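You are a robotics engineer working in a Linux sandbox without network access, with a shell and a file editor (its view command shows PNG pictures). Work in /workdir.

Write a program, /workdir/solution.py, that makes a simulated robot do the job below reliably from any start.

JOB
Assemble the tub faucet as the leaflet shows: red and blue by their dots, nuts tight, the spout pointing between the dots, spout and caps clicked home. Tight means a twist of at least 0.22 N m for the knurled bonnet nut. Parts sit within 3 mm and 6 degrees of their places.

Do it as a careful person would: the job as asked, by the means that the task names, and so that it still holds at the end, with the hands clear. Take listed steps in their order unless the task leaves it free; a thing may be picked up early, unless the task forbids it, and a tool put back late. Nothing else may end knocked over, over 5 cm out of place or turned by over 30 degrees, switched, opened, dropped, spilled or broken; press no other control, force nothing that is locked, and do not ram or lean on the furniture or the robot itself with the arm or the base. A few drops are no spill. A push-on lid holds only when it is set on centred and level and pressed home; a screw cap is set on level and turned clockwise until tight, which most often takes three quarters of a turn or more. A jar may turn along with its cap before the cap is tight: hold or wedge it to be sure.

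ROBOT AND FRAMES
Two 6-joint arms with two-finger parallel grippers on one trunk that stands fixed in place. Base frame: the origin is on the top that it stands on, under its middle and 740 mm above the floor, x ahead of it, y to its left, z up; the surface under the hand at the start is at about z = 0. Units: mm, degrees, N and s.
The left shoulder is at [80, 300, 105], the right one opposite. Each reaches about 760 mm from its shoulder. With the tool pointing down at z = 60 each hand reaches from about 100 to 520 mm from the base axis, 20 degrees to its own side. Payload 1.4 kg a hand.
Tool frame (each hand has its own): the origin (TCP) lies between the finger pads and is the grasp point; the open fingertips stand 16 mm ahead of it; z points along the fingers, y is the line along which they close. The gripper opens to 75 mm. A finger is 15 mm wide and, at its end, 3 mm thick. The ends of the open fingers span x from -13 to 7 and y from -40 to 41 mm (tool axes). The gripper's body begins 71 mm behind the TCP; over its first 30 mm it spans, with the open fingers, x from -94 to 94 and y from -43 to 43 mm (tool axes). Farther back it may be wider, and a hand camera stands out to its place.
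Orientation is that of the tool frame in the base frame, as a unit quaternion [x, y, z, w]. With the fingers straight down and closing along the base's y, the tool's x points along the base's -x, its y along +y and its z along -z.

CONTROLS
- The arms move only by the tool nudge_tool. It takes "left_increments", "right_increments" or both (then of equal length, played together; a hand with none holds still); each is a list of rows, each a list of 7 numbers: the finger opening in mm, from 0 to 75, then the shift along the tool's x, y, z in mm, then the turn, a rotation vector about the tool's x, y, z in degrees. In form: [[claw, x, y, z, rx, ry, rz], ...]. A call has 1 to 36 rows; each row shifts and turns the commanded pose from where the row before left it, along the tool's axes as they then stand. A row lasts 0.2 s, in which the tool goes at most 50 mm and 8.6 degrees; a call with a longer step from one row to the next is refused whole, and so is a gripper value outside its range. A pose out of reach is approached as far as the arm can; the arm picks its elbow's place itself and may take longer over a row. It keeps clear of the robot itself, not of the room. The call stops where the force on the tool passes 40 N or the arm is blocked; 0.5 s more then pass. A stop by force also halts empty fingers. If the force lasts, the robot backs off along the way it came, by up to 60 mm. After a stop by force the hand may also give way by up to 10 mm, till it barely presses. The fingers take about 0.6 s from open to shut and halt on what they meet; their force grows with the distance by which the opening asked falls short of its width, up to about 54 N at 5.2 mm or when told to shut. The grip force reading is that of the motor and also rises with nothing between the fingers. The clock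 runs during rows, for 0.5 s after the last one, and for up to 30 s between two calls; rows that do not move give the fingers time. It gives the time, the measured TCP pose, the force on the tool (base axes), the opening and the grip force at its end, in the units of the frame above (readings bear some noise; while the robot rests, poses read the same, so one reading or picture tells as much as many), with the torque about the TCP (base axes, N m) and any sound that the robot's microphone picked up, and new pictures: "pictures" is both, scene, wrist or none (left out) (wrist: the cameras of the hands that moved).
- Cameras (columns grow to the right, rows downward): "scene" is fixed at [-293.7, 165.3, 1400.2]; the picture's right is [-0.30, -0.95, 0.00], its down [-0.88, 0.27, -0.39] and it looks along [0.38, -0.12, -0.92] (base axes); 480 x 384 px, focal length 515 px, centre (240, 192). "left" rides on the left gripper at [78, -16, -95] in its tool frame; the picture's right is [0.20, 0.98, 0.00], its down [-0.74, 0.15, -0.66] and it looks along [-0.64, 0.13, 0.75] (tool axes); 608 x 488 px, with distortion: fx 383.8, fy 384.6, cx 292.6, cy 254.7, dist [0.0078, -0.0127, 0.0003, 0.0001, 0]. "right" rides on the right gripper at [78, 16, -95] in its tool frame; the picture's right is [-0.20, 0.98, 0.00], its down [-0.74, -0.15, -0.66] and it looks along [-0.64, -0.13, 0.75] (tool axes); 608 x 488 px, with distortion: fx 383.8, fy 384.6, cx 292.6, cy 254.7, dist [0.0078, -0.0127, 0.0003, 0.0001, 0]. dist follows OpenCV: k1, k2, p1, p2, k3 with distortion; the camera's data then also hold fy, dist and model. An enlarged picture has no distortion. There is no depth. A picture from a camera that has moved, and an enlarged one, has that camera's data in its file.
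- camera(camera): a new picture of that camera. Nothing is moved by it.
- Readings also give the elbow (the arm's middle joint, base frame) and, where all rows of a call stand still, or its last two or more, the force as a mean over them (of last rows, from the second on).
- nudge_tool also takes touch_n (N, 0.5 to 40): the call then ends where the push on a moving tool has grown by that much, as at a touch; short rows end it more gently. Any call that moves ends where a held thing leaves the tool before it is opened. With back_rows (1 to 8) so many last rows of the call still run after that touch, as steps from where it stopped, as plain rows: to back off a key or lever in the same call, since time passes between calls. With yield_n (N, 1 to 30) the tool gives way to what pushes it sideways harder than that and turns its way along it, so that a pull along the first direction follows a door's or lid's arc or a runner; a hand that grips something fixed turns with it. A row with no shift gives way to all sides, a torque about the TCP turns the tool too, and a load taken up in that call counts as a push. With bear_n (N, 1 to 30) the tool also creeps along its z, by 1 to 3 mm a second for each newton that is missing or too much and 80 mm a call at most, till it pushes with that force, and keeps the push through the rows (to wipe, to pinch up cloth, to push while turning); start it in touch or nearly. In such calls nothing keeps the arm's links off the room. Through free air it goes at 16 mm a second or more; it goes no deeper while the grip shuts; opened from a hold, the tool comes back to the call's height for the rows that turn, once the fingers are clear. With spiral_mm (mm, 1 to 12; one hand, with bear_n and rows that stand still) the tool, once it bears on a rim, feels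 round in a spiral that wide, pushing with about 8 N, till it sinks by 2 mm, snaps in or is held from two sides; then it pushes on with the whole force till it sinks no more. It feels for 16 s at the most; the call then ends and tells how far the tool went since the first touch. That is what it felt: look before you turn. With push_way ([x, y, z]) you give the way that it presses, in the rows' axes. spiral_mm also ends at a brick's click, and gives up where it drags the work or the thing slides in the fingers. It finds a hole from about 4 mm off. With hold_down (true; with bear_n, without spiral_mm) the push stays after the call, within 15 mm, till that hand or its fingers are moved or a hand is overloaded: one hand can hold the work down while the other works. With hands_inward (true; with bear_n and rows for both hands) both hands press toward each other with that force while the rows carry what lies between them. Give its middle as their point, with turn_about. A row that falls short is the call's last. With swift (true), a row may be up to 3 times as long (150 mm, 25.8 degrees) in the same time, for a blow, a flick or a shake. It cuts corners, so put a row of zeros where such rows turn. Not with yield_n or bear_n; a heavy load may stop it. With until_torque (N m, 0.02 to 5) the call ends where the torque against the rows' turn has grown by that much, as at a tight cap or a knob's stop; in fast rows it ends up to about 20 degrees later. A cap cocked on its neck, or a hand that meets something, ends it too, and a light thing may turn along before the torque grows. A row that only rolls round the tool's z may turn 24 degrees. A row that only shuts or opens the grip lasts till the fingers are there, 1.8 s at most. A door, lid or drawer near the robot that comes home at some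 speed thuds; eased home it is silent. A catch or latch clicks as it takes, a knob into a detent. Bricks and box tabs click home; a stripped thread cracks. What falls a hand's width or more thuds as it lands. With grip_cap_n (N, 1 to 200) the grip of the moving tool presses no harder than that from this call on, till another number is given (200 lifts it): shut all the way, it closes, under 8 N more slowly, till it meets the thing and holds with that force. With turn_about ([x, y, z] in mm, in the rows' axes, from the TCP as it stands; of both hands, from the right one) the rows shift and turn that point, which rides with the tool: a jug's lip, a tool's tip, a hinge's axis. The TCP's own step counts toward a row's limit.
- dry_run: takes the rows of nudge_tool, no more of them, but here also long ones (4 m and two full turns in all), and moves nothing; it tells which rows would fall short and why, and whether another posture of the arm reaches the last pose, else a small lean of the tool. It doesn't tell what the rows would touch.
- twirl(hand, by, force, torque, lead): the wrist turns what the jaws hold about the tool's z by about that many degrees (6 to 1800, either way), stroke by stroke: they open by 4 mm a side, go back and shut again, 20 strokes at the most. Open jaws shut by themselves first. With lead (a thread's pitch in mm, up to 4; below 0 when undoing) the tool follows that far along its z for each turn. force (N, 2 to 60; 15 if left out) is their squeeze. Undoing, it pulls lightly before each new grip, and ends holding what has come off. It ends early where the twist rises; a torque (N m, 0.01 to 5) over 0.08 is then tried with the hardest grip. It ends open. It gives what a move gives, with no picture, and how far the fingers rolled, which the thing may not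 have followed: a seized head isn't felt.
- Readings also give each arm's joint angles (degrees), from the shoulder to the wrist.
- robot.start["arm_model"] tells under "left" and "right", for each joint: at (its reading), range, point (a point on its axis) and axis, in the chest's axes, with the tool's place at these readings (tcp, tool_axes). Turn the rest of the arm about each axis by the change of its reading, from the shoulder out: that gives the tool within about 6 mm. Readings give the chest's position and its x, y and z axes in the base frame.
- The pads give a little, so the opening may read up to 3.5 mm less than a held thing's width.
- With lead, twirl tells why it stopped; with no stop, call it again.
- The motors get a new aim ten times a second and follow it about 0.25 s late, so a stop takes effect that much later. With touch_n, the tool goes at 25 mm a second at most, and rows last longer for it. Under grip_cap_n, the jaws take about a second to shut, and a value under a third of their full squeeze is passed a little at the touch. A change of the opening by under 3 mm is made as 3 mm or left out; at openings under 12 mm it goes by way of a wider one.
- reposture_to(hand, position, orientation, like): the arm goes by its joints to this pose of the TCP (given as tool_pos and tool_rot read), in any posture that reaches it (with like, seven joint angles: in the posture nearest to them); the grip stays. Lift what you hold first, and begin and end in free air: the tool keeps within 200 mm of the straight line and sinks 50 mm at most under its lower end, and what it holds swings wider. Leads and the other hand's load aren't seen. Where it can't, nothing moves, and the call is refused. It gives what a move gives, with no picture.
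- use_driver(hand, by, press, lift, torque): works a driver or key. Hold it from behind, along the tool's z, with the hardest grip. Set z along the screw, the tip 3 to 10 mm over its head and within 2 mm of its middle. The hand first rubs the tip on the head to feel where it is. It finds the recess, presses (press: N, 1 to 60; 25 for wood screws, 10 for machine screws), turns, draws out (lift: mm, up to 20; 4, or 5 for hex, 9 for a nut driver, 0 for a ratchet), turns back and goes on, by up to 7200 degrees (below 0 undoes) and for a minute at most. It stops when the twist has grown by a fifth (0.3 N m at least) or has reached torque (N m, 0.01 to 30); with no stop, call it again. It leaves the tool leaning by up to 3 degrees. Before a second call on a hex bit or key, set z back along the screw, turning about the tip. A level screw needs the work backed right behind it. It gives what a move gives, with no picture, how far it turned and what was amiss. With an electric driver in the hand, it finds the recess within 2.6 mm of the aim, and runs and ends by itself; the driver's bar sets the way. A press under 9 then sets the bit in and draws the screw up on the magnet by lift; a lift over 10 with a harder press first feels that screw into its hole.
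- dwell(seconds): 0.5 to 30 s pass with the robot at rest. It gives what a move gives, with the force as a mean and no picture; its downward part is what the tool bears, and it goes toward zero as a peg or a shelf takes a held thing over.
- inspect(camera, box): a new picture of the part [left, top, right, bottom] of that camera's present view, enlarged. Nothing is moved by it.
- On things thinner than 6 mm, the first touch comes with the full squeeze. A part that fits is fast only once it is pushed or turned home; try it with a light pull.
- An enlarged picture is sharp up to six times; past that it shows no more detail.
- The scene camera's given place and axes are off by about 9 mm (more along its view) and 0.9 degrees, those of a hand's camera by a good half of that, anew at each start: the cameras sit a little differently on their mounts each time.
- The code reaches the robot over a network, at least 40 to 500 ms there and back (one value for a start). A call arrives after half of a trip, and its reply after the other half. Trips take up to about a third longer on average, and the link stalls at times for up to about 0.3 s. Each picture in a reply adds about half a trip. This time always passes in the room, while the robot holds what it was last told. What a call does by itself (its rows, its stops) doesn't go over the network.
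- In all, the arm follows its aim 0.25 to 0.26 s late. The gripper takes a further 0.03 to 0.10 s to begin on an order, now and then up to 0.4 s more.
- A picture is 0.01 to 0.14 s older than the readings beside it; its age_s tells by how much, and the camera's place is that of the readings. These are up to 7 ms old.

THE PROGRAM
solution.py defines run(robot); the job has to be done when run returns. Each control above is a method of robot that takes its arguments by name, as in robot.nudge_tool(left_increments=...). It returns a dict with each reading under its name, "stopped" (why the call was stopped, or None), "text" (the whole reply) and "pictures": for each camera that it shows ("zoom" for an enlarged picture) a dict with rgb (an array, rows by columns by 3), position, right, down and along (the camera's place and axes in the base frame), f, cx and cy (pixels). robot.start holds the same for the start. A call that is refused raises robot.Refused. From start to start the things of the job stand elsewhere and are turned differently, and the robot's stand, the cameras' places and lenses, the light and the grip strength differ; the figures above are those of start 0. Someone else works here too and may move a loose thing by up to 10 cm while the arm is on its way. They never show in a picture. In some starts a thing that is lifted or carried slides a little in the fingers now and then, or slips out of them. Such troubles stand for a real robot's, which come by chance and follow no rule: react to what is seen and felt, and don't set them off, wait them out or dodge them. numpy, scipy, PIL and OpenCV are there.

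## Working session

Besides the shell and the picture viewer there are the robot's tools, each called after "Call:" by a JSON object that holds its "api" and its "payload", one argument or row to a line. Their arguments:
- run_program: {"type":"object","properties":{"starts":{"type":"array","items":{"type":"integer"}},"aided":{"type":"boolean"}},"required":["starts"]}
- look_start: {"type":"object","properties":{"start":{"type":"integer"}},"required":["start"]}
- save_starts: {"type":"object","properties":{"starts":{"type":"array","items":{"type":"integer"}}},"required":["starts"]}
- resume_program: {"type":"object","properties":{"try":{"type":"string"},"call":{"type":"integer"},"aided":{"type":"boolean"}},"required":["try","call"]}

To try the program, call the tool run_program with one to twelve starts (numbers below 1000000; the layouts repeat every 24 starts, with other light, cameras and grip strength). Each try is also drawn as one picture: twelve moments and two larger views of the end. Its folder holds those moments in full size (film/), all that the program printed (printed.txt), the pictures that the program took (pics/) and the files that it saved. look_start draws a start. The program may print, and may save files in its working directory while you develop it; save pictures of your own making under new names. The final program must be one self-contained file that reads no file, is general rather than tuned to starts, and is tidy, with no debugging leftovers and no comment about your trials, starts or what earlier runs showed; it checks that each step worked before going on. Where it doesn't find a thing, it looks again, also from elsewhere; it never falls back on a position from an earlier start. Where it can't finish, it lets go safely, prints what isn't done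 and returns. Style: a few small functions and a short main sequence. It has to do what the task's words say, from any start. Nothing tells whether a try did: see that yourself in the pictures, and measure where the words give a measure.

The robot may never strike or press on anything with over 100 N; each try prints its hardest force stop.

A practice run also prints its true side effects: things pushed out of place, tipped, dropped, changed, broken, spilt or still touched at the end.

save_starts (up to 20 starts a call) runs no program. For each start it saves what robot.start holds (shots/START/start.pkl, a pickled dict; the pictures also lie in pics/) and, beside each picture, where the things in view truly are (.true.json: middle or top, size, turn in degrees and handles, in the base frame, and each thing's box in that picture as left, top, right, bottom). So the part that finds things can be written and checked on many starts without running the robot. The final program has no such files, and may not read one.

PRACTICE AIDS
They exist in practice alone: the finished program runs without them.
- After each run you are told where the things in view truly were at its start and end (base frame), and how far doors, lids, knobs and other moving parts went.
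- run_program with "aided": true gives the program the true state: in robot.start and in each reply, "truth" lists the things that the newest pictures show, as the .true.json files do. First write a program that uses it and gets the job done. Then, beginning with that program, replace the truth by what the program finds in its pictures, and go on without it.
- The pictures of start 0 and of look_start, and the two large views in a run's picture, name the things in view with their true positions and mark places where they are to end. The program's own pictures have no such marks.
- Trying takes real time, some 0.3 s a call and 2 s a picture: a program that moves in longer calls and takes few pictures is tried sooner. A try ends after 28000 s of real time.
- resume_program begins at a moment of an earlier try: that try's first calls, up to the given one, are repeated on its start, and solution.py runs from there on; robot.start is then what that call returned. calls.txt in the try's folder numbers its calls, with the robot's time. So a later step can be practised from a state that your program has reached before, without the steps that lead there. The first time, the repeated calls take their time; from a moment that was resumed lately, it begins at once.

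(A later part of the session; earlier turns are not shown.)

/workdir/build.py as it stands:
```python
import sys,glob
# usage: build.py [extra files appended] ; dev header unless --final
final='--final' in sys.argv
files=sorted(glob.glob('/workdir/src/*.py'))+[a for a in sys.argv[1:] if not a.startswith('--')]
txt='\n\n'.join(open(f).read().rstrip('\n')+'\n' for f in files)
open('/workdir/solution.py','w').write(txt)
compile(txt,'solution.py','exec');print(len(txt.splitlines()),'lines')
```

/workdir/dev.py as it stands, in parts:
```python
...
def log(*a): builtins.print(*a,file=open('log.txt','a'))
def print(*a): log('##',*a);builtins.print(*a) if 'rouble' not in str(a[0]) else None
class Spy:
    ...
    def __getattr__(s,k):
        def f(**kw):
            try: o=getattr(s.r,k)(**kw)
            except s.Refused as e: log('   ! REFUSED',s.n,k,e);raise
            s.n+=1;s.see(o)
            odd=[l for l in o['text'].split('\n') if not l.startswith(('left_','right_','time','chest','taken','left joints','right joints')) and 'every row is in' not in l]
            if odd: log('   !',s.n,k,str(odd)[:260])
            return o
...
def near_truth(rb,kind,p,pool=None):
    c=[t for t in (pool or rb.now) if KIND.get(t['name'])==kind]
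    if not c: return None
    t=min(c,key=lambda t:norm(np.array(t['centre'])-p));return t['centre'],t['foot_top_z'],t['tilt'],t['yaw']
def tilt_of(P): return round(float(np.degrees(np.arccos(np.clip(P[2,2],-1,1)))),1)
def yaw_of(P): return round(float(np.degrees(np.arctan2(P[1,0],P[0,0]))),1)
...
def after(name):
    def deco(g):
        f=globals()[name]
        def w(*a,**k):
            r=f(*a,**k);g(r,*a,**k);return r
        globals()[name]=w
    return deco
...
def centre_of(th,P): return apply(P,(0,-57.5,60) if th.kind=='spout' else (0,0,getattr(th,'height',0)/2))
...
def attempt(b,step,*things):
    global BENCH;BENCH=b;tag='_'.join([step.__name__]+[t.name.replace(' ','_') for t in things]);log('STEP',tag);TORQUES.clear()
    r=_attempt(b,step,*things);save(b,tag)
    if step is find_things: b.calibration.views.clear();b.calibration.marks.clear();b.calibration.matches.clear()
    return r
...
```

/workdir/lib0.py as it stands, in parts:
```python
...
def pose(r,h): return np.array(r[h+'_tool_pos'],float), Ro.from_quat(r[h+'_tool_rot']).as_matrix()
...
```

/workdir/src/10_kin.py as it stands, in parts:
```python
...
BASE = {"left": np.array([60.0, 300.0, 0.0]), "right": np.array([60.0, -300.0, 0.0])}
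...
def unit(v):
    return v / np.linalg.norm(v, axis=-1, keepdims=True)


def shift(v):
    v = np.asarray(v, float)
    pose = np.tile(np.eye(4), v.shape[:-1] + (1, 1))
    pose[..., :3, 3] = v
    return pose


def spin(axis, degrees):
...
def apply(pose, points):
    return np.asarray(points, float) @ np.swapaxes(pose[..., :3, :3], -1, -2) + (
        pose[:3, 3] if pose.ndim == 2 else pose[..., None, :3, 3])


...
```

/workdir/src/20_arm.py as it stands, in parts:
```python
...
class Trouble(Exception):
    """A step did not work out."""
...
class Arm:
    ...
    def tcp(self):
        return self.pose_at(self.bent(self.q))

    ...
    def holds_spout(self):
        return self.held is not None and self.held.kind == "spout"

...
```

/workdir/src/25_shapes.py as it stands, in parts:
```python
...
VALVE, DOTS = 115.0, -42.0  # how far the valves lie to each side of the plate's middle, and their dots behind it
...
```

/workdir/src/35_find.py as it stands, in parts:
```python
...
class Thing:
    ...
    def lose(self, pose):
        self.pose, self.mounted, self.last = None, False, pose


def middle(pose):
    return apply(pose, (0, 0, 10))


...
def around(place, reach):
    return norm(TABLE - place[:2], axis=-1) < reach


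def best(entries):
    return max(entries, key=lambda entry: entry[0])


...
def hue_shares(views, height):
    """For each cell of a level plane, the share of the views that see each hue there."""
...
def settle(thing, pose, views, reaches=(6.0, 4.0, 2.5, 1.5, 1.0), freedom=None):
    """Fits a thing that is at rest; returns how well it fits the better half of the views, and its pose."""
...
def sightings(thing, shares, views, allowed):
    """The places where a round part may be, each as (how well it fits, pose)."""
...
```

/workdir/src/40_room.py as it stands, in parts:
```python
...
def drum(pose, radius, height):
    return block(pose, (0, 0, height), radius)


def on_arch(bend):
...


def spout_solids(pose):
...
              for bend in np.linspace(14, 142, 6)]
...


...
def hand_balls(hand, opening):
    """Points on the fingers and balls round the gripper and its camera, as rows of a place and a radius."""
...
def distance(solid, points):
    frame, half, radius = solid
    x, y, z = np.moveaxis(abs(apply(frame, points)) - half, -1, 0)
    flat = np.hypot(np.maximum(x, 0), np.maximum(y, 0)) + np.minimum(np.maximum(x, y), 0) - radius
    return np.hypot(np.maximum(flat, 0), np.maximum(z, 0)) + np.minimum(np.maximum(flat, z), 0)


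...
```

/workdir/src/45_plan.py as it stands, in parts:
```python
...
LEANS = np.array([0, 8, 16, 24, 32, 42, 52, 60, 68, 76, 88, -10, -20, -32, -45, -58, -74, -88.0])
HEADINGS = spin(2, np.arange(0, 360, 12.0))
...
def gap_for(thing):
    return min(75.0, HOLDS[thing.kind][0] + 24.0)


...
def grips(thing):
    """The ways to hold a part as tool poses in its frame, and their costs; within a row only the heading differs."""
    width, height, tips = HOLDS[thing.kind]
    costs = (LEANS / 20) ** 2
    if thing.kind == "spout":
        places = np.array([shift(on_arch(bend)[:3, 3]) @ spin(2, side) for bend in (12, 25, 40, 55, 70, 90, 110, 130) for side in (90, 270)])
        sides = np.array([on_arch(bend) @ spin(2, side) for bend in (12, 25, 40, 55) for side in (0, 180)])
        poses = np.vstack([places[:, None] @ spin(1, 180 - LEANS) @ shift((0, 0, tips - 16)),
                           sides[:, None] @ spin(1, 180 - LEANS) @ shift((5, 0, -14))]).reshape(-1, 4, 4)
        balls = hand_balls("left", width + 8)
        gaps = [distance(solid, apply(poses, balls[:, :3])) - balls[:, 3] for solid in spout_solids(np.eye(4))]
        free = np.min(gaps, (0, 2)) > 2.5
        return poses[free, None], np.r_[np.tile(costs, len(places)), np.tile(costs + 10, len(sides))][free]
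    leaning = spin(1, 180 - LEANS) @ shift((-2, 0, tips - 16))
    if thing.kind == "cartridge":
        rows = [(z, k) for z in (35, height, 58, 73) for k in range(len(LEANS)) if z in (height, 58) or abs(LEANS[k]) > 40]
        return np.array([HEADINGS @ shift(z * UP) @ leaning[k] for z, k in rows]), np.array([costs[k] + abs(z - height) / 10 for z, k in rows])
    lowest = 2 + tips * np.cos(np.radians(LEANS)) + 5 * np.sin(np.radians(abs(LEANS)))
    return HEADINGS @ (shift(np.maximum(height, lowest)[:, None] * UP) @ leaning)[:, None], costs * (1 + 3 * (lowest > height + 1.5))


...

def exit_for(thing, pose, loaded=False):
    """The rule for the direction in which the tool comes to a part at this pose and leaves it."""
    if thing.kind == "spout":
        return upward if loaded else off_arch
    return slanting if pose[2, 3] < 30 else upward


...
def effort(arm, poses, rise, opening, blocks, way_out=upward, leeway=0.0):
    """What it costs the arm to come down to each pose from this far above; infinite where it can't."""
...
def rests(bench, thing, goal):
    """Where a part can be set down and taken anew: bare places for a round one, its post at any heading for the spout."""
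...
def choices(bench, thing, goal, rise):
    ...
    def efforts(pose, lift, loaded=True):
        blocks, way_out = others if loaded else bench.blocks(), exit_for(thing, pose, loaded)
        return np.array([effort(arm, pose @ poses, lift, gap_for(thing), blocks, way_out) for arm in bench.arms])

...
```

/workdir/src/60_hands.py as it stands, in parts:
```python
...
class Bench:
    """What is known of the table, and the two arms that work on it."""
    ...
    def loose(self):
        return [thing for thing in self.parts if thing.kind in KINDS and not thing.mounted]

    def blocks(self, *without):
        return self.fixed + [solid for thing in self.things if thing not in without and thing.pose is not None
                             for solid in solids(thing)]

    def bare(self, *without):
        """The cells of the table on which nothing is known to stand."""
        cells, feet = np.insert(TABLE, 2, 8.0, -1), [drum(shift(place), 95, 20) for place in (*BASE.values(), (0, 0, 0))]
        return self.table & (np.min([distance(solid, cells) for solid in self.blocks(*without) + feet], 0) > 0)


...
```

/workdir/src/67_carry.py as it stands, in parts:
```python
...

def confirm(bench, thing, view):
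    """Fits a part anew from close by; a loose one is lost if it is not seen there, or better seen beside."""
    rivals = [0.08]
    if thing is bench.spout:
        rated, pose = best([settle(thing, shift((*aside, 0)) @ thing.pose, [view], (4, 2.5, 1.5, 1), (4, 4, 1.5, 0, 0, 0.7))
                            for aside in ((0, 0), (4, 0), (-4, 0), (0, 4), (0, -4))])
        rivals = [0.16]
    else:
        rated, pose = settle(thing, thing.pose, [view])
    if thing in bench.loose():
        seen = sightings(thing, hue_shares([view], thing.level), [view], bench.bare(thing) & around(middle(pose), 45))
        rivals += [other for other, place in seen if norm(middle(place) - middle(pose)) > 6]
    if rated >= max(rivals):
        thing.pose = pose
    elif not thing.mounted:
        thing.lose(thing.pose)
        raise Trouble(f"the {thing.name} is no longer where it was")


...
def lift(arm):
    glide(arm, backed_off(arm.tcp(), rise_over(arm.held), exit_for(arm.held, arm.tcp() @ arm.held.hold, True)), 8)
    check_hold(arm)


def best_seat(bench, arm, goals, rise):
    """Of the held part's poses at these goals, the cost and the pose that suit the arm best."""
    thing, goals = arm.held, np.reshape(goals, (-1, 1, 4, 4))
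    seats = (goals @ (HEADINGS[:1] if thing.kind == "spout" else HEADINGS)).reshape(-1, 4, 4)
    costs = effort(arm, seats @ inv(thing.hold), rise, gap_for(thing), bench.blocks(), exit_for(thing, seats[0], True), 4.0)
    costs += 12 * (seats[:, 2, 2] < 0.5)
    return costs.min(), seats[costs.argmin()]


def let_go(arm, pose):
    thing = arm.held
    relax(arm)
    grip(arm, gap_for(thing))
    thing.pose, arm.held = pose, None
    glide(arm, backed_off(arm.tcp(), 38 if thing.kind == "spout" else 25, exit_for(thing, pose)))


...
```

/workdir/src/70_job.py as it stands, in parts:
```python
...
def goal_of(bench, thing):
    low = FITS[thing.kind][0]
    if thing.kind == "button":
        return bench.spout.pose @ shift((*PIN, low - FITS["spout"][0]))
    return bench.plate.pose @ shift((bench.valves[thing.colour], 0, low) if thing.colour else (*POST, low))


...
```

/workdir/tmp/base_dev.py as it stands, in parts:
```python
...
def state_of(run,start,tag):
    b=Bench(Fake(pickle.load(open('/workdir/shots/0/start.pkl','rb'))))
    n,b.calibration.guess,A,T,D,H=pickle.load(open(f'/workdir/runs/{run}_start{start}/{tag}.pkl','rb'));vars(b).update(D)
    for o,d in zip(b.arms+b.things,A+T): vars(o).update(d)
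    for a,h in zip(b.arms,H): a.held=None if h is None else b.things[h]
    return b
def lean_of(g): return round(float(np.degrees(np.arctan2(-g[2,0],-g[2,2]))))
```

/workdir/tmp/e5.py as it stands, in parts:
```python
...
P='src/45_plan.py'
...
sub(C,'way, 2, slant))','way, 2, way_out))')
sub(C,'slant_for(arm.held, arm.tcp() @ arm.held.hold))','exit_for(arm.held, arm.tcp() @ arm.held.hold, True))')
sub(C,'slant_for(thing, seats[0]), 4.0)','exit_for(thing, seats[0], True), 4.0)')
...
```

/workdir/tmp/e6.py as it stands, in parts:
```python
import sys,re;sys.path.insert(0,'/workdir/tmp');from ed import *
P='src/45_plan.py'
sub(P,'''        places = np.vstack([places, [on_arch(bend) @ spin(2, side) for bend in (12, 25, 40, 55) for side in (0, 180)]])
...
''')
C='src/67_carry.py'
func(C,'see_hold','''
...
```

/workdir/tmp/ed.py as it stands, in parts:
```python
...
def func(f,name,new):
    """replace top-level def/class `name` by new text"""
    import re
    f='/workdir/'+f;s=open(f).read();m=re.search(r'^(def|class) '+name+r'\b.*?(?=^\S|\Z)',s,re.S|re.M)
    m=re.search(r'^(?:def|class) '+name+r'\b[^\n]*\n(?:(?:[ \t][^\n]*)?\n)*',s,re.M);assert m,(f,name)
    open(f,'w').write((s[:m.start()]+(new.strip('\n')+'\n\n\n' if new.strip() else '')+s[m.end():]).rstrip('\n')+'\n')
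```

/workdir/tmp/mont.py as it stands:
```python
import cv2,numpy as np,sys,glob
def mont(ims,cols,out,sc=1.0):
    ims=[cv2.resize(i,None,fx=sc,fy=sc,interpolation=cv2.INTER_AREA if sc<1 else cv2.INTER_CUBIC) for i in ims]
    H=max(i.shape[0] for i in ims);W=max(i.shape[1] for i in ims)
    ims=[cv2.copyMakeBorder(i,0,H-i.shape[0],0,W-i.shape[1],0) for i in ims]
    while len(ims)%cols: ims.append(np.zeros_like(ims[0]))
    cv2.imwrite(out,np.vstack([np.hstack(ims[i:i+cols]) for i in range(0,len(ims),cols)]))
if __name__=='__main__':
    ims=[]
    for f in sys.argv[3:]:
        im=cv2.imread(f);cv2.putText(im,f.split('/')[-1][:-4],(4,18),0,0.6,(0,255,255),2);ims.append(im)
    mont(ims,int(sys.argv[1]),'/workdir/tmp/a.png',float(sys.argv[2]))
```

View /workdir/tmp/a.png

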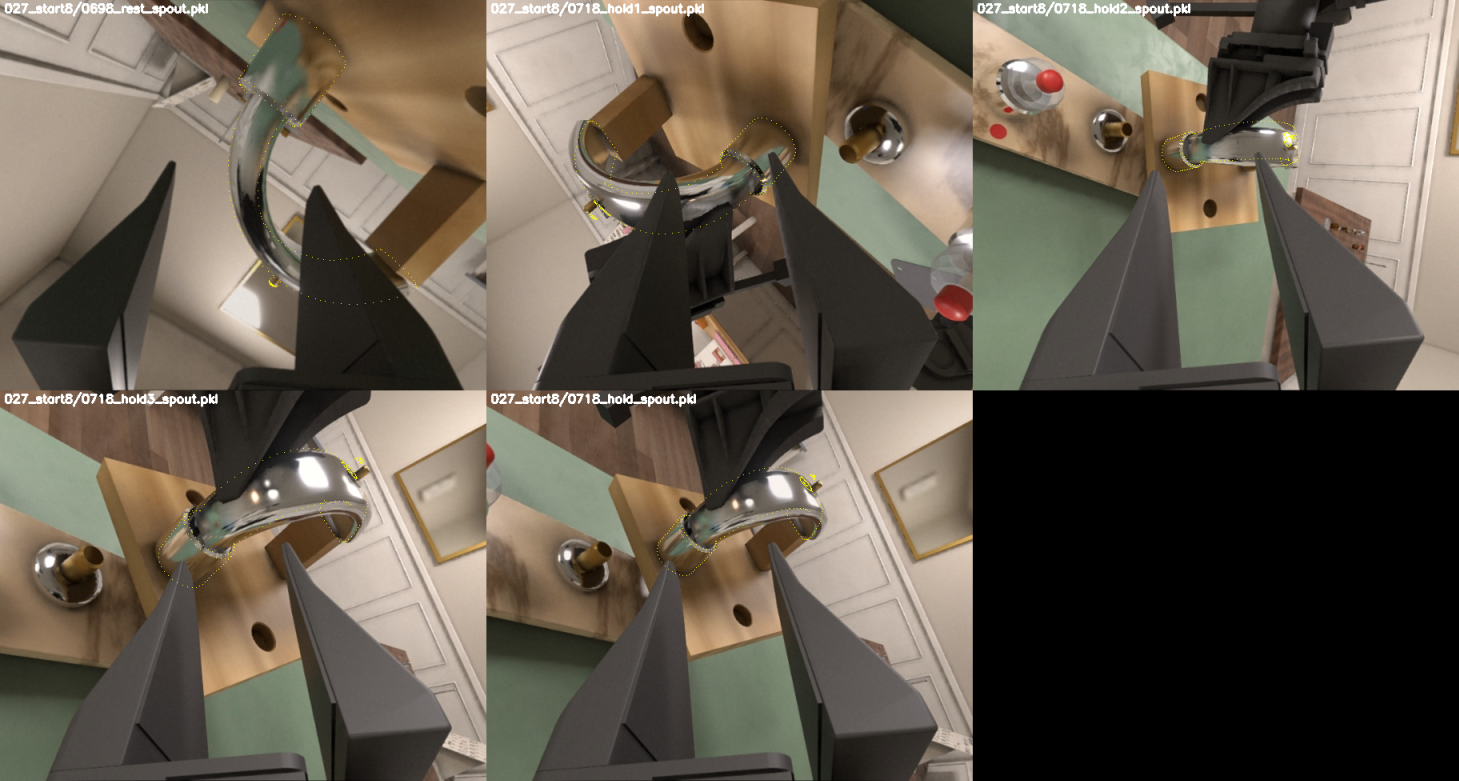

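```bash
cd /workdir && cat > tmp/d5.py <<'E'
exec(open('/workdir/tmp/base_dev.py').read())
b=state_of('027',8,'put_on_flange');sp=b.spout;P0,H0=sp.pose,b.holder.pose;a=b.arms[0]
poses,costs=grips(sp);side=abs(poses[:,0,0,1])<.9
print(P0[:3,3],len(poses),side.sum())
d=unit((BASE['left']-P0[:3,3])*[1,1,0])
for sh in (0,20,40,60,80,120):
  out=[]
  for sw in (0,10,20,30,45,60,75):
    sp.pose=shift(sh*d)@P0@spin(2,sw);b.holder.pose=shift(sh*d)@H0
    e=effort(a,sp.pose@poses,38,gap_for(sp),b.blocks(),off_arch)[:,0]+costs
    e[side]=np.inf;k=e.argmin()
    out.append(f'{e[k]:5.1f}' +(f'(l{lean_of(poses[k,0])} y{poses[k,0,1,3]:.0f})' if np.isfinite(e[k]) else ''))
  print(sh,out)
E
python3 tmp/d5.py; sed -n 1,80p src/25_shapes.py | sed -n '/^def on_arch/,/^def outline/p'; sed -n 1,75p src/40_room.py
```

```text
[682.59 437.8   19.8 ] 269 50
0 [' 21.9(l88 y-74)', '  9.5(l-58 y-118)', '  7.0(l52 y-117)', '  4.5(l42 y-117)', '  2.6(l32 y-116)', '  2.6(l32 y-116)', '  2.6(l32 y-116)']
20 [' 22.8(l88 y-74)', '  6.1(l-45 y-117)', '  6.9(l52 y-96)', '  4.5(l42 y-96)', '  2.6(l32 y-116)', '  2.6(l32 y-95)', '  2.6(l32 y-95)']
40 [' 23.8(l88 y-74)', '  6.0(l-45 y-117)', '  4.6(l42 y-117)', '  2.7(l32 y-116)', '  1.5(l24 y-115)', '  1.4(l24 y-115)', '  1.5(l24 y-115)']
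60 [' 17.5(l-74 y-97)', '  5.0(l-32 y-116)', '  3.9(l32 y-116)', '  2.7(l32 y-95)', '  1.5(l24 y-115)', '  1.4(l24 y-94)', '  1.5(l24 y-94)']
80 [' 10.7(l-58 y-73)', '  3.4(l-32 y-116)', '  2.8(l32 y-116)', '  1.6(l24 y-115)', '  1.5(l24 y-94)', '  0.8(l16 y-115)', '  1.5(l24 y-94)']
120 ['  5.8(l-45 y-48)', '  2.8(l-20 y-115)', '  1.7(l24 y-115)', '  1.4(l16 y-115)', '  0.7(l16 y-115)', '  0.6(l16 y-115)', '  0.7(l16 y-115)']
# ---------------------------------------------------------------- the room that the arms move in


def block(pose, size, radius=0.0):
    """A box that stands on a pose, with its sides padded by a radius."""
    return inv(pose @ shift((0, 0, size[2] / 2))), np.array(size) / 2, radius


def drum(pose, radius, height):
    return block(pose, (0, 0, height), radius)


def on_arch(bend):
    return shift(ARCH_MIDDLE) @ spin(0, bend) @ shift((0, ARCH_RADIUS, 0))


def spout_solids(pose):
    pieces = [block(pose @ on_arch(bend) @ shift((0, 0, -16)), (*np.multiply(ribbon(np.radians(bend)), 2), 32))
              for bend in np.linspace(14, 142, 6)]
    return pieces + [drum(pose, 20, 37), drum(pose @ shift((*PIN, 105)), 3, 16)]


def solids(thing):
    pose = thing.pose
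    if thing.kind == "plate":
        valves = [drum(pose @ shift((x, 0, 0)), 15.6, RIM) for x in (-VALVE, VALVE)]
        return valves + [block(pose, BOARDS["plate"]), drum(pose @ shift((*POST, 0)), 10, POST_TOP)]
    if thing.kind == "holder":
        return [block(pose, BOARDS["holder"]), block(pose @ shift((0, -70, 0)), (56, 34, 87)), drum(pose @ shift(SEAT), 10, 28)]
    if thing.kind == "spout":
        return spout_solids(pose)
    if thing.kind == "cartridge":
        return [drum(pose, 11, 25), drum(pose, 4, 81)]
    return [drum(pose, thing.radius, thing.height)]


FOOTINGS = [drum(np.eye(4), 50, 60), drum(shift((15, 0, 0)) @ spin(1, -18), 25, 900)] + [
    part for base in BASE.values() for part in (drum(shift(base), 42, 140), block(shift(base), (74, 204, 10)))]
# Rods round the trunk and the arms' feet, each given by its two ends and its radius.
GUARDED = [(np.zeros(3), 22 * UP, 56), (np.array([49, 0, 0]), np.array([-133, 0, 400]), 17)] + [
    rod for base in BASE.values() for rod in ((base + (7, -81, 40), base + (7, 81, 40), 34), (base, base + 139 * UP, 44))]
# Balls round the arm: the link that carries each, its place there and its radius.
LIMBS = ((2, (0, 0, -130), 42), (2, (0, 0, 0), 50), (3, (0, 0, -190), 45), (3, (0, 0, -125), 42), (3, (0, 0, -60), 42),
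         (3, (0, 0, 0), 48), (4, (0, 0, 0), 40), (4, (-60, 0, 0), 40))
HOUSING = np.array([(-44, 0, -95, 32), (-44, 0, -130, 32), (0, 0, -120, 16), (40, -8, -120, 16), (82, -16, -105, 26)], float)


def hand_balls(hand, opening):
    """Points on the fingers and balls round the gripper and its camera, as rows of a place and a radius."""
    points = [(x, y, -64, 4) for x in np.linspace(-90, 3, 5) for y in np.linspace(-40, 40, 5)]
    for z, rear in ((16, -3), (8, -8), (-2, -14), (-14, -25), (-28, -40), (-40, -66), (-52, -94)):
        across = np.linspace(rear, 7, int((7 - rear) / 22) + 2)
        points += [(x, side * (opening / 2 + y), z, 0) for x in across for side in (-1, 1) for y in (0, 9.5 - 0.41 * z)]
    return np.vstack([points, HOUSING * [1, np.sign(BASE[hand][1]), 1, 1]])


def distance(solid, points):
    frame, half, radius = solid
    x, y, z = np.moveaxis(abs(apply(frame, points)) - half, -1, 0)
    flat = np.hypot(np.maximum(x, 0), np.maximum(y, 0)) + np.minimum(np.maximum(x, y), 0) - radius
    return np.hypot(np.maximum(flat, 0), np.maximum(z, 0)) + np.minimum(np.maximum(flat, z), 0)


def arm_balls(arm, q, balls):
    """Where the balls of the hand, then those of the arm, are in these postures; their radii; the upper arm."""
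    frames = [arm.footing @ frame for frame in chain(arm.hand, q + arm.offsets + FLEX * gravity_torque(arm.hand, q))]
    limbs = [apply(frames[link], [place]) for link, place, _ in LIMBS]
    radii = np.r_[balls[:, 3], [radius for _, _, radius in LIMBS]]
    return np.concatenate([apply(frames[6], balls[:, :3])] + limbs, -2), radii, drum(frames[2] @ shift((0, 0, -264)), 28, 264)


def clearance(arm, q, balls, blocks, most=30.0, floor=0.0):
    """How far the arm keeps off the table, the blocks and itself in each of these postures."""
    points, radii, upper_arm = arm_balls(arm, q, balls)
    gaps = np.minimum(points[..., 2] - floor, most + radii)
```

```bash
cd /workdir && cat > tmp/d6.py <<'E'
exec(open('/workdir/tmp/base_dev.py').read())
b=state_of('027',8,'put_on_flange');sp=b.spout;a=b.arms[0]
_grips=grips
for skew in (-10,10,-15,15,-20,20,-28,28):
    lab=[(bend,side,l) for bend in (12,25,40,55,70,90,110,130) for side in (90,270) for l in LEANS]
    poses=np.array([on_arch(bend)@spin(2,skew)@spin(0,-bend)@spin(2,side)@spin(1,180-l)@shift((0,0,-5)) for bend,side,l in lab])
    balls=hand_balls("left",45)
    gaps=np.min([distance(s,apply(poses,balls[:,:3]))-balls[:,3] for s in spout_solids(np.eye(4))],(0,2))
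    e=effort(a,sp.pose@poses,38,gap_for(sp),b.blocks(),upward)
    R=rests(b,sp,goal_of(b,sp));ok=np.flatnonzero(np.isfinite(e))
    th=np.array([effort(a,r@poses[ok],38,gap_for(sp),b.blocks(sp),upward) for r in R]).min(0) if len(ok) else []
    print(skew,[(lab[k],round(gaps[k],1),round(e[k],1),round(t,1)) for k,t in sorted(zip(ok,th),key=lambda x:e[x[0]]+x[1])[:6]])
E
python3 tmp/d6.py | sed 's/np.float64//g'; sed -n 1,75p src/25_shapes.py | sed -n '/^def ribbon/,/^SHAPES/p' | head -50
```

```text
-10 [((90, 90, (88.0)), (1.2), (2.5), (inf)), ((110, 90, (88.0)), (1.7), (2.0), (inf)), ((130, 90, (76.0)), (1.9), (1.7), (inf)), ((130, 90, (88.0)), (1.9), (2.0), (inf)), ((130, 270, (-74.0)), (1.8), (5.7), (inf))]
10 [((90, 90, (88.0)), (1.2), (4.1), (inf))]
-15 [((90, 90, (88.0)), (0.3), (3.5), (inf)), ((110, 90, (68.0)), (1.7), (8.0), (inf)), ((110, 90, (76.0)), (1.4), (4.0), (inf)), ((110, 90, (88.0)), (1.7), (3.2), (inf)), ((130, 90, (60.0)), (1.8), (7.3), (inf)), ((130, 90, (68.0)), (1.6), (5.0), (inf))]
15 []
-20 [((130, 270, (-32.0)), (1.8), (10.2), (3.5)), ((90, 90, (76.0)), (0.8), (7.0), (inf)), ((90, 90, (88.0)), (-0.8), (6.1), (inf)), ((110, 90, (60.0)), (1.5), (10.3), (inf)), ((110, 90, (68.0)), (1.5), (9.9), (inf)), ((110, 90, (76.0)), (1.9), (9.1), (inf))]
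20 []
-28 [((90, 270, (-45.0)), (-1.5), (19.2), (2.7)), ((110, 270, (-20.0)), (1.4), (22.8), (0.2)), ((90, 270, (-32.0)), (1.3), (23.8), (0.2)), ((130, 90, (42.0)), (1.8), (22.7), (1.5)), ((110, 270, (-32.0)), (1.7), (23.8), (0.5)), ((90, 90, (60.0)), (1.6), (22.9), (3.0))]
28 []
def ribbon(bend):
    """Half the width and half the thickness of the spout's arch at this angle (radians) from its socket."""
    return 20.0 - 5.9 * np.exp(-2 * abs(bend)), 6.3 + 3.9 * np.exp(-1.7 * abs(bend))


def arch():
    bends = np.r_[np.linspace(2, ARCH_END, 40), ARCH_END]
    bend, around = np.meshgrid(np.radians(bends), np.linspace(0, 2 * np.pi, 32, endpoint=False), indexing="ij")
    boxy = (np.cos(around) ** 4 + np.sin(around) ** 4) ** -0.25 * np.r_[np.ones(40), 0.5][:, None]
    across, radius = ribbon(bend)[0] * boxy * np.cos(around), ARCH_RADIUS + ribbon(bend)[1] * boxy * np.sin(around)
    return mesh(np.stack([across, radius * np.cos(bend), radius * np.sin(bend)], -1) + ARCH_MIDDLE, 60.0)


def behind_arch(points, eye):
    """True for the spout's points that its arch hides from an eye."""
    x, y, z = np.moveaxis(points[:, None] + unit(eye - points)[:, None] * np.arange(4, 130, 4)[:, None] - ARCH_MIDDLE, -1, 0)
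    bend = np.arctan2(z, y)
    inside = (x / ribbon(bend)[0]) ** 4 + ((np.hypot(y, z) - ARCH_RADIUS) / ribbon(bend)[1]) ** 4 < 0.7
    return (inside & (bend > 0) & (bend < np.radians(ARCH_END))).any(1)


def valve(at):
    return lathe([(9, DECK), (15.6, DECK), (15.6, RIM - 1), (14.6, RIM), (12.5, RIM), (11.5, RIM - 1), (11.5, DECK)], at, 24)


def post(at):
    return lathe([(5, DECK), (10, DECK), (10, POST_TOP - 2.5), (7.5, POST_TOP), (1, POST_TOP)], at)


def ring(radius, at, z):
    return lathe([(radius, z - 1), (radius, z), (1, z)], at, 20)


SHAPES = {
```

```bash
cd /workdir && cat > tmp/e7.py <<'E'
import sys;sys.path.insert(0,'/workdir/tmp');from ed import *
f='src/45_plan.py'
s=open('/workdir/'+f).read()
a=s.index('    if thing.kind == "spout":\n        places');b=s.index('    leaning = spin')
s=s[:a]+'''    if thing.kind == "spout":
        rows = np.array([(bend, skew, side, lean) for bend in (12, 25, 40, 55, 70, 90, 110, 130) for skew in (0, -20, 20)
                         for side in (90, 270) for lean in LEANS if bend > 100 or not skew])
        poses = np.array([on_arch(bend) @ spin(2, skew) @ spin(0, -bend) @ spin(2, side) @ spin(1, 180 - lean) @ shift((0, 0, tips - 16))
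                          for bend, skew, side, lean in rows])
        balls = hand_balls("left", width + 10)
        gaps = [distance(solid, apply(poses, balls[:, :3])) - balls[:, 3] for solid in spout_solids(np.eye(4))]
        free = np.min(gaps, (0, 2)) > np.where(rows[:, 1], 2.0, 3.4)
        return poses[free, None], ((rows[:, 3] / 20) ** 2 + abs(rows[:, 1]))[free]
'''+s[b:]
open('/workdir/'+f,'w').write(s)
func(f,'off_arch','')
func(f,'exit_for','''
def exit_for(thing, pose):
    """The rule for the direction in which the tool comes to a part at this pose and leaves it."""
    return slanting if pose[2, 3] < 30 and thing.kind != "spout" else upward
''')
sub(f,'exit_for(thing, pose, loaded)','exit_for(thing, pose)')
f='src/67_carry.py'
sub(f,'arm.tcp() @ arm.held.hold, True))','arm.tcp() @ arm.held.hold))')
sub(f,'exit_for(thing, seats[0], True)','exit_for(thing, seats[0])')
func(f,'confirm','''
def confirm(bench, thing, view):
    """Fits a part anew from close by; a loose one is lost if it is not seen there, or better seen beside."""
    if thing is bench.spout:
        asides, rivals, limits = 4 * HEADINGS[::6, :3, 0], [0.16], ((4, 2.5, 1.5, 1), (4, 4, 1.5, 0, 0, 0.7))
    else:
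        asides, rivals, limits = 8 * HEADINGS[::5, :3, 0], [0.08], ()
    rated, pose = best([settle(thing, shift(aside) @ thing.pose, [view], *limits) for aside in (np.zeros(3), *asides)])
    if thing in bench.loose():
        seen = sightings(thing, hue_shares([view], thing.level), [view], bench.bare(thing) & around(middle(pose), 45))
        rivals += [other for other, place in seen if norm(middle(place) - middle(pose)) > 6]
    if rated >= max(rivals):
        thing.pose = pose
    elif not thing.mounted:
        thing.lose(thing.pose)
        raise Trouble(f"the {thing.name} is no longer where it was")
''')
E
python3 tmp/e7.py; grep -n "exit_for" src/*.py | grep -v "def "; cat tmp/pl.py | head -40
```

```text
src/45_plan.py:112:        blocks, way_out = others if loaded else bench.blocks(), exit_for(thing, pose)
src/45_plan.py:139:        costs = effort(arm, poses, rise_over(thing), gap_for(thing), bench.blocks(), exit_for(thing, thing.pose), leeway)
src/67_carry.py:77:            if arm.reaches(backed_off(pose, rise_over(thing), exit_for(thing, thing.pose)), pose, margin):
src/67_carry.py:91:    way_out, pads = exit_for(thing, thing.pose), (2, 0, 10)
src/67_carry.py:109:    glide(arm, backed_off(arm.tcp(), rise_over(arm.held), exit_for(arm.held, arm.tcp() @ arm.held.hold)), 8)
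src/67_carry.py:117:    costs = effort(arm, seats @ inv(thing.hold), rise, gap_for(thing), bench.blocks(), exit_for(thing, seats[0]), 4.0)
src/67_carry.py:127:    glide(arm, backed_off(arm.tcp(), 38 if thing.kind == "spout" else 25, exit_for(thing, pose)))
exec(open('/workdir/tmp/base_dev.py').read())
def bench_from(s):
    start=pickle.load(open(f'/workdir/shots/{s}/start.pkl','rb'));b=Bench(Fake(start));b.table=np.ones(TABLE.shape[:2],bool);b.valves={'red':-115,'blue':115}
    if s in(5,22,23,8):
        exec(open('/workdir/tmp/t.py').read().split('\n',1)[1].split('if __name__')[0],globals());f=stock(s);b.table=f.table
    for t in all_truth(s):
        k=KIND.get(t['name'])
        if k:
            th=[x for x in b.things if x.kind==k and x.pose is None][0];th.pose=true_pose(t)
            if t['tilt']>45: th.pose=min([x.pose for x in f.things if x.kind==k],key=lambda p:p[2,2])
        elif t['name']=='leaflet': b.fixed.append(block(true_pose(t)@shift((0,-97,0))@spin(0,-30)@shift((0,30,0)),(450,60,310)))
    if b.holder.pose is None: b.holder.pose=b.spout.pose@inv(shift(SEAT))
    return b
if __name__=='__main__':
  for s in map(int,sys.argv[1:]):
    b=bench_from(s);line=f'{s}: ';t0=time.time()
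    for t in b.parts:
        z,top=FITS[t.kind][:2];goal=b.plate.pose@shift((*((b.valves[t.colour],0) if t.colour else np.add(POST,PIN) if t.kind=='button' else POST),z))
        if t.pose is not None:
          line+=t.kind[:3]+' '
          for leg in range(3):
            C=choices(b,t,goal,rise_to(t))
            if not C: line+='FAIL ';break
            c,a,g,spot=C[0];lean=np.degrees(np.arctan2(-g[2,0],-g[2,2]))
            line+=f"{a.hand[0]}{lean:.0f}({c:.0f})"+(f'[y{g[1,3]:.0f}]' if t.kind=='spout' else '')+(' ' if spot is None else f'>{step_between(goal,spot)[5]:.0f}>' if t.kind=='spout' else '>')
            if spot is None: break
            t.pose=spot
        t.pose=goal
    print(line,round(time.time()-t0))
```

```bash
cd /workdir && python3 tmp/pl.py 8 23 0 | cut -c1-260; cat > exp_spout.py <<'E'
def _run(robot):
    b=Bench(robot);attempt(b,find_things)
    b.fixed+=[drum(b.plate.pose@shift((x,0,0)),25,137) for x in(-VALVE,VALVE)]
    ok=attempt(b,put_on,b.spout) and attempt(b,put_on,b.parts[-1]);attempt(b,retire);print('ok',ok)
E
python3 - <<'E'
import sys;sys.path.insert(0,'/workdir/tmp');from ed import *
sub('dev.py',"odd=[l for l in o['text'].split('\\n') if not l.startswith(('left_',","odd=[l for l in o['text'].split('\\n') if not l.startswith(('stops so far','left_',")
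E
cat >> dev.py <<'E'
@after('lift')
def _(r,a):
    if a.holds_spout():
        a.robot.camera(camera='scene');P=a.tcp()@a.held.hold
        log('  lifted',centre_of(a.held,P),yaw_of(P),tilt_of(P),'w',a.width,near_truth(a.robot,'spout',P[:3,3]),near_truth(a.robot,'holder',P[:3,3]))
E
python3 build.py dev.py exp_spout.py && python3 -c "import solution"
```

```text
8: car l68(23)>l8(0) car l24(1) nut l16(2) nut l8(0) cov l16(4) cov l16(1) kno l24(2) kno l-10(1) cap l16(1) cap l8(0) fla l8(0) spo l-34(47)[y-116]>180>l0(4)[y-1] but l24(1)  6
23: car l24(1) car l16(1) nut l24(1) nut l16(1) cov l24(1) cov l24(2) kno l24(1) kno l-20(2) cap l24(2) cap l16(1) fla l8(0) spo l76(23)[y-118]>-12>l16(1)[y-2] but l16(2)  3
0: car l-10(4) car l-10(19) nut l8(0) nut r16(1) cov r8(0) cov r-32(4) kno r8(0) kno r-32(3) cap r8(0) cap r16(1) fla r8(0) spo l8(9)[y-2]>-108>r16(2)[y-2] but l24(3)  6
2023 lines
```

Call:
{"api": "run_program", "payload": {
  "starts": [8,32,56,47],
  "aided": true
}}

```text
start 8: the program ran to its end; ended at 329 s after 163 calls; force stops 0; side effects: none; picture: runs/028_start8/film.png
truly, at the start (base frame, mm): faucet deck plate middle [291.0, 324.0, 43.0], turned 38.0 degrees; valve cartridge middle [776.0, 401.0, 41.0], turned -63.0 degrees; valve cover middle [573.0, 220.0, 21.0], turned 163.0 degrees; crystal knob middle [276.0, -193.0, 18.0], turned 84.0 degrees; valve cartridge middle [545.0, 146.0, 41.0], turned 79.0 degrees; valve cover middle [390.0, 126.0, 21.0], turned 3.0 degrees; crystal knob middle [117.0, 133.0, 18.0], turned 151.0 degrees; spout flange middle [364.0, -46.0, 6.0], turned -172.0 degrees; knurled bonnet nut middle [199.0, 35.0, 11.0], turned -151.0 degrees; index cap middle [194.0, -78.0, 7.0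], turned -150.0 degrees; knurled bonnet nut middle [181.0, -137.0, 11.0], turned -138.0 degrees; index cap middle [246.0, -98.0, 7.0], turned 98.0 degrees; arched spout middle [645.0, 482.0, 80.0], turned -140.0 degrees; diverter button middle [613.0, 300.0, 9.0], turned -30.0 degrees; spout holder middle [645.0, 482.0, 44.0], turned -140.0 degrees; leaflet middle [693.0, -12.0, 133.0], turned -135.0 degrees
truly, at the end (base frame, mm): faucet deck plate middle [291.0, 324.0, 43.0], turned 38.0 degrees; valve cartridge middle [776.0, 401.0, 41.0], turned -63.0 degrees; valve cover middle [573.0, 220.0, 21.0], turned 163.0 degrees; crystal knob middle [276.0, -193.0, 18.0], turned 84.0 degrees; valve cartridge middle [545.0, 146.0, 41.0], turned 79.0 degrees; valve cover middle [390.0, 126.0, 21.0], turned 3.0 degrees; crystal knob middle [117.0, 133.0, 18.0], turned 151.0 degrees; spout flange middle [364.0, -46.0, 6.0], turned -172.0 degrees; knurled bonnet nut middle [199.0, 35.0, 11.0], turned -151.0 degrees; index cap middle [194.0, -78.0, 7.0], turned -150.0 degrees; knurled bonnet nut middle [181.0, -137.0, 11.0], turned -138.0 degrees; index cap middle [246.0, -98.0, 7.0], turned 98.0 degrees; arched spout middle [340.0, 526.0, 105.0], turned -144.0 degrees; diverter button middle [613.0, 300.0, 9.0], turned -30.0 degrees; spout holder middle [346.0, 514.0, 71.0], turned -141.0 degrees
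ok False

start 32: the program ran to its end; ended at 409 s after 167 calls; force stops 0; side effects: none; picture: runs/028_start32/film.png
truly, at the start (base frame, mm): faucet deck plate middle [291.0, 324.0, 43.0], turned 38.0 degrees; valve cartridge middle [776.0, 401.0, 41.0], turned -63.0 degrees; valve cover middle [573.0, 220.0, 21.0], turned 163.0 degrees; crystal knob middle [276.0, -193.0, 18.0], turned 84.0 degrees; valve cartridge middle [545.0, 146.0, 41.0], turned 79.0 degrees; valve cover middle [390.0, 126.0, 21.0], turned 3.0 degrees; crystal knob middle [117.0, 133.0, 18.0], turned 151.0 degrees; spout flange middle [364.0, -46.0, 6.0], turned -172.0 degrees; knurled bonnet nut middle [199.0, 35.0, 11.0], turned -151.0 degrees; index cap middle [194.0, -78.0, 7.0], turned -150.0 degrees; knurled bonnet nut middle [181.0, -137.0, 11.0], turned -138.0 degrees; index cap middle [246.0, -98.0, 7.0], turned 98.0 degrees; arched spout middle [645.0, 482.0, 80.0], turned -140.0 degrees; diverter button middle [613.0, 300.0, 9.0], turned -30.0 degrees; spout holder middle [645.0, 482.0, 44.0], turned -140.0 degrees; leaflet middle [693.0, -12.0, 133.0], turned -135.0 degrees
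truly, at the end (base frame, mm): faucet deck plate middle [291.0, 324.0, 43.0], turned 38.0 degrees; valve cartridge middle [776.0, 401.0, 41.0], turned -63.0 degrees; valve cover middle [573.0, 220.0, 21.0], turned 163.0 degrees; crystal knob middle [276.0, -193.0, 18.0], turned 84.0 degrees; valve cartridge middle [545.0, 146.0, 41.0], turned 79.0 degrees; valve cover middle [390.0, 126.0, 21.0], turned 3.0 degrees; crystal knob middle [117.0, 133.0, 18.0], turned 151.0 degrees; spout flange middle [364.0, -46.0, 6.0], turned -172.0 degrees; knurled bonnet nut middle [199.0, 35.0, 11.0], turned -151.0 degrees; index cap middle [194.0, -78.0, 7.0], turned -150.0 degrees; knurled bonnet nut middle [181.0, -137.0, 11.0], turned -138.0 degrees; index cap middle [246.0, -98.0, 7.0], turned 98.0 degrees; arched spout middle [566.0, 477.0, 67.0], turned -151.0 degrees; diverter button middle [613.0, 300.0, 9.0], turned -30.0 degrees
ok False

start 56: the program ran to its end; ended at 532 s after 199 calls; force stops 0; side effects: none; picture: runs/028_start56/film.png
truly, at the start (base frame, mm): faucet deck plate middle [291.0, 324.0, 43.0], turned 38.0 degrees; valve cartridge middle [776.0, 401.0, 41.0], turned -63.0 degrees; valve cover middle [573.0, 220.0, 21.0], turned 163.0 degrees; valve cartridge middle [545.0, 146.0, 41.0], turned 79.0 degrees; valve cover middle [390.0, 126.0, 21.0], turned 3.0 degrees; crystal knob middle [117.0, 133.0, 18.0], turned 151.0 degrees; spout flange middle [364.0, -46.0, 6.0], turned -172.0 degrees; knurled bonnet nut middle [199.0, 35.0, 11.0], turned -151.0 degrees; index cap middle [194.0, -78.0, 7.0], turned -150.0 degrees; knurled bonnet nut middle [181.0, -137.0, 11.0], turned -138.0 degrees; index cap middle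 [246.0, -98.0, 7.0], turned 98.0 degrees; arched spout middle [645.0, 482.0, 80.0], turned -140.0 degrees; diverter button middle [613.0, 300.0, 9.0], turned -30.0 degrees; spout holder middle [645.0, 482.0, 44.0], turned -140.0 degrees; leaflet middle [693.0, -12.0, 133.0], turned -135.0 degrees
truly, at the end (base frame, mm): faucet deck plate middle [291.0, 324.0, 43.0], turned 38.0 degrees; valve cartridge middle [776.0, 401.0, 41.0], turned -63.0 degrees; valve cover middle [573.0, 220.0, 21.0], turned 163.0 degrees; crystal knob middle [276.0, -193.0, 18.0], turned 84.0 degrees; valve cartridge middle [545.0, 146.0, 41.0], turned 79.0 degrees; valve cover middle [390.0, 126.0, 21.0], turned 3.0 degrees; crystal knob middle [117.0, 133.0, 18.0], turned 151.0 degrees; spout flange middle [364.0, -46.0, 6.0], turned -172.0 degrees; knurled bonnet nut middle [199.0, 35.0, 11.0], turned -151.0 degrees; index cap middle [194.0, -78.0, 7.0], turned -150.0 degrees; knurled bonnet nut middle [181.0, -137.0, 11.0], turned -138.0 degrees; index cap middle [246.0, -98.0, 7.0], turned 98.0 degrees; arched spout middle [162.0, 438.0, 20.0], turned 56.0 degrees; diverter button middle [613.0, 300.0, 9.0], turned -30.0 degrees
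a look is left out: a move fell short
a look is left out: a move fell short
a look is left out: a move fell short
a look is left out: a move fell short
ok False

start 47: the program ran to its end; ended at 751 s after 287 calls; force stops 0; side effects: none; picture: runs/028_start47/film.png
truly, at the start (base frame, mm): faucet deck plate middle [445.0, 191.0, 43.0], turned -135.0 degrees; valve cartridge middle [535.0, 495.0, 41.0], turned -28.0 degrees; valve cover middle [557.0, 135.0, 21.0], turned -62.0 degrees; crystal knob middle [440.0, -10.0, 18.0], turned -147.0 degrees; valve cartridge middle [519.0, 416.0, 41.0], turned -81.0 degrees; valve cover middle [429.0, -117.0, 21.0], turned 174.0 degrees; crystal knob middle [126.0, 135.0, 18.0], turned -46.0 degrees; spout flange middle [332.0, 344.0, 6.0], turned -43.0 degrees; knurled bonnet nut middle [292.0, 4.0, 11.0], turned -125.0 degrees; index cap middle [102.0, 22.0, 7.0], turned -151.0 degrees; knurled bonnet nut middle [197.0, 6.0, 11.0], turned -162.0 degrees; index cap middle [320.0, -122.0, 7.0], turned 95.0 degrees; arched spout middle [738.0, 377.0, 80.0], turned -132.0 degrees; diverter button middle [307.0, 435.0, 9.0], turned 29.0 degrees; leaflet middle [710.0, 21.0, 133.0], turned -133.0 degrees
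truly, at the end (base frame, mm): faucet deck plate middle [453.0, 166.0, 43.0], turned -142.0 degrees; valve cartridge middle [535.0, 495.0, 41.0], turned -28.0 degrees; valve cover middle [557.0, 135.0, 21.0], turned -62.0 degrees; crystal knob middle [440.0, -10.0, 18.0], turned -147.0 degrees; valve cartridge middle [519.0, 416.0, 41.0], turned -81.0 degrees; valve cover middle [429.0, -117.0, 21.0], turned 174.0 degrees; crystal knob middle [126.0, 135.0, 18.0], turned -46.0 degrees; spout flange middle [332.0, 344.0, 6.0], turned -43.0 degrees; knurled bonnet nut middle [292.0, 4.0, 11.0], turned -125.0 degrees; index cap middle [102.0, 22.0, 7.0], turned -151.0 degrees; knurled bonnet nut middle [197.0, 6.0, 11.0], turned -162.0 degrees; index cap middle [320.0, -122.0, 7.0], turned 95.0 degrees; arched spout middle [425.0, 202.0, 118.0], turned -142.0 degrees; diverter button middle [417.0, 212.0, 178.0], turned -2.0 degrees
ok True
```

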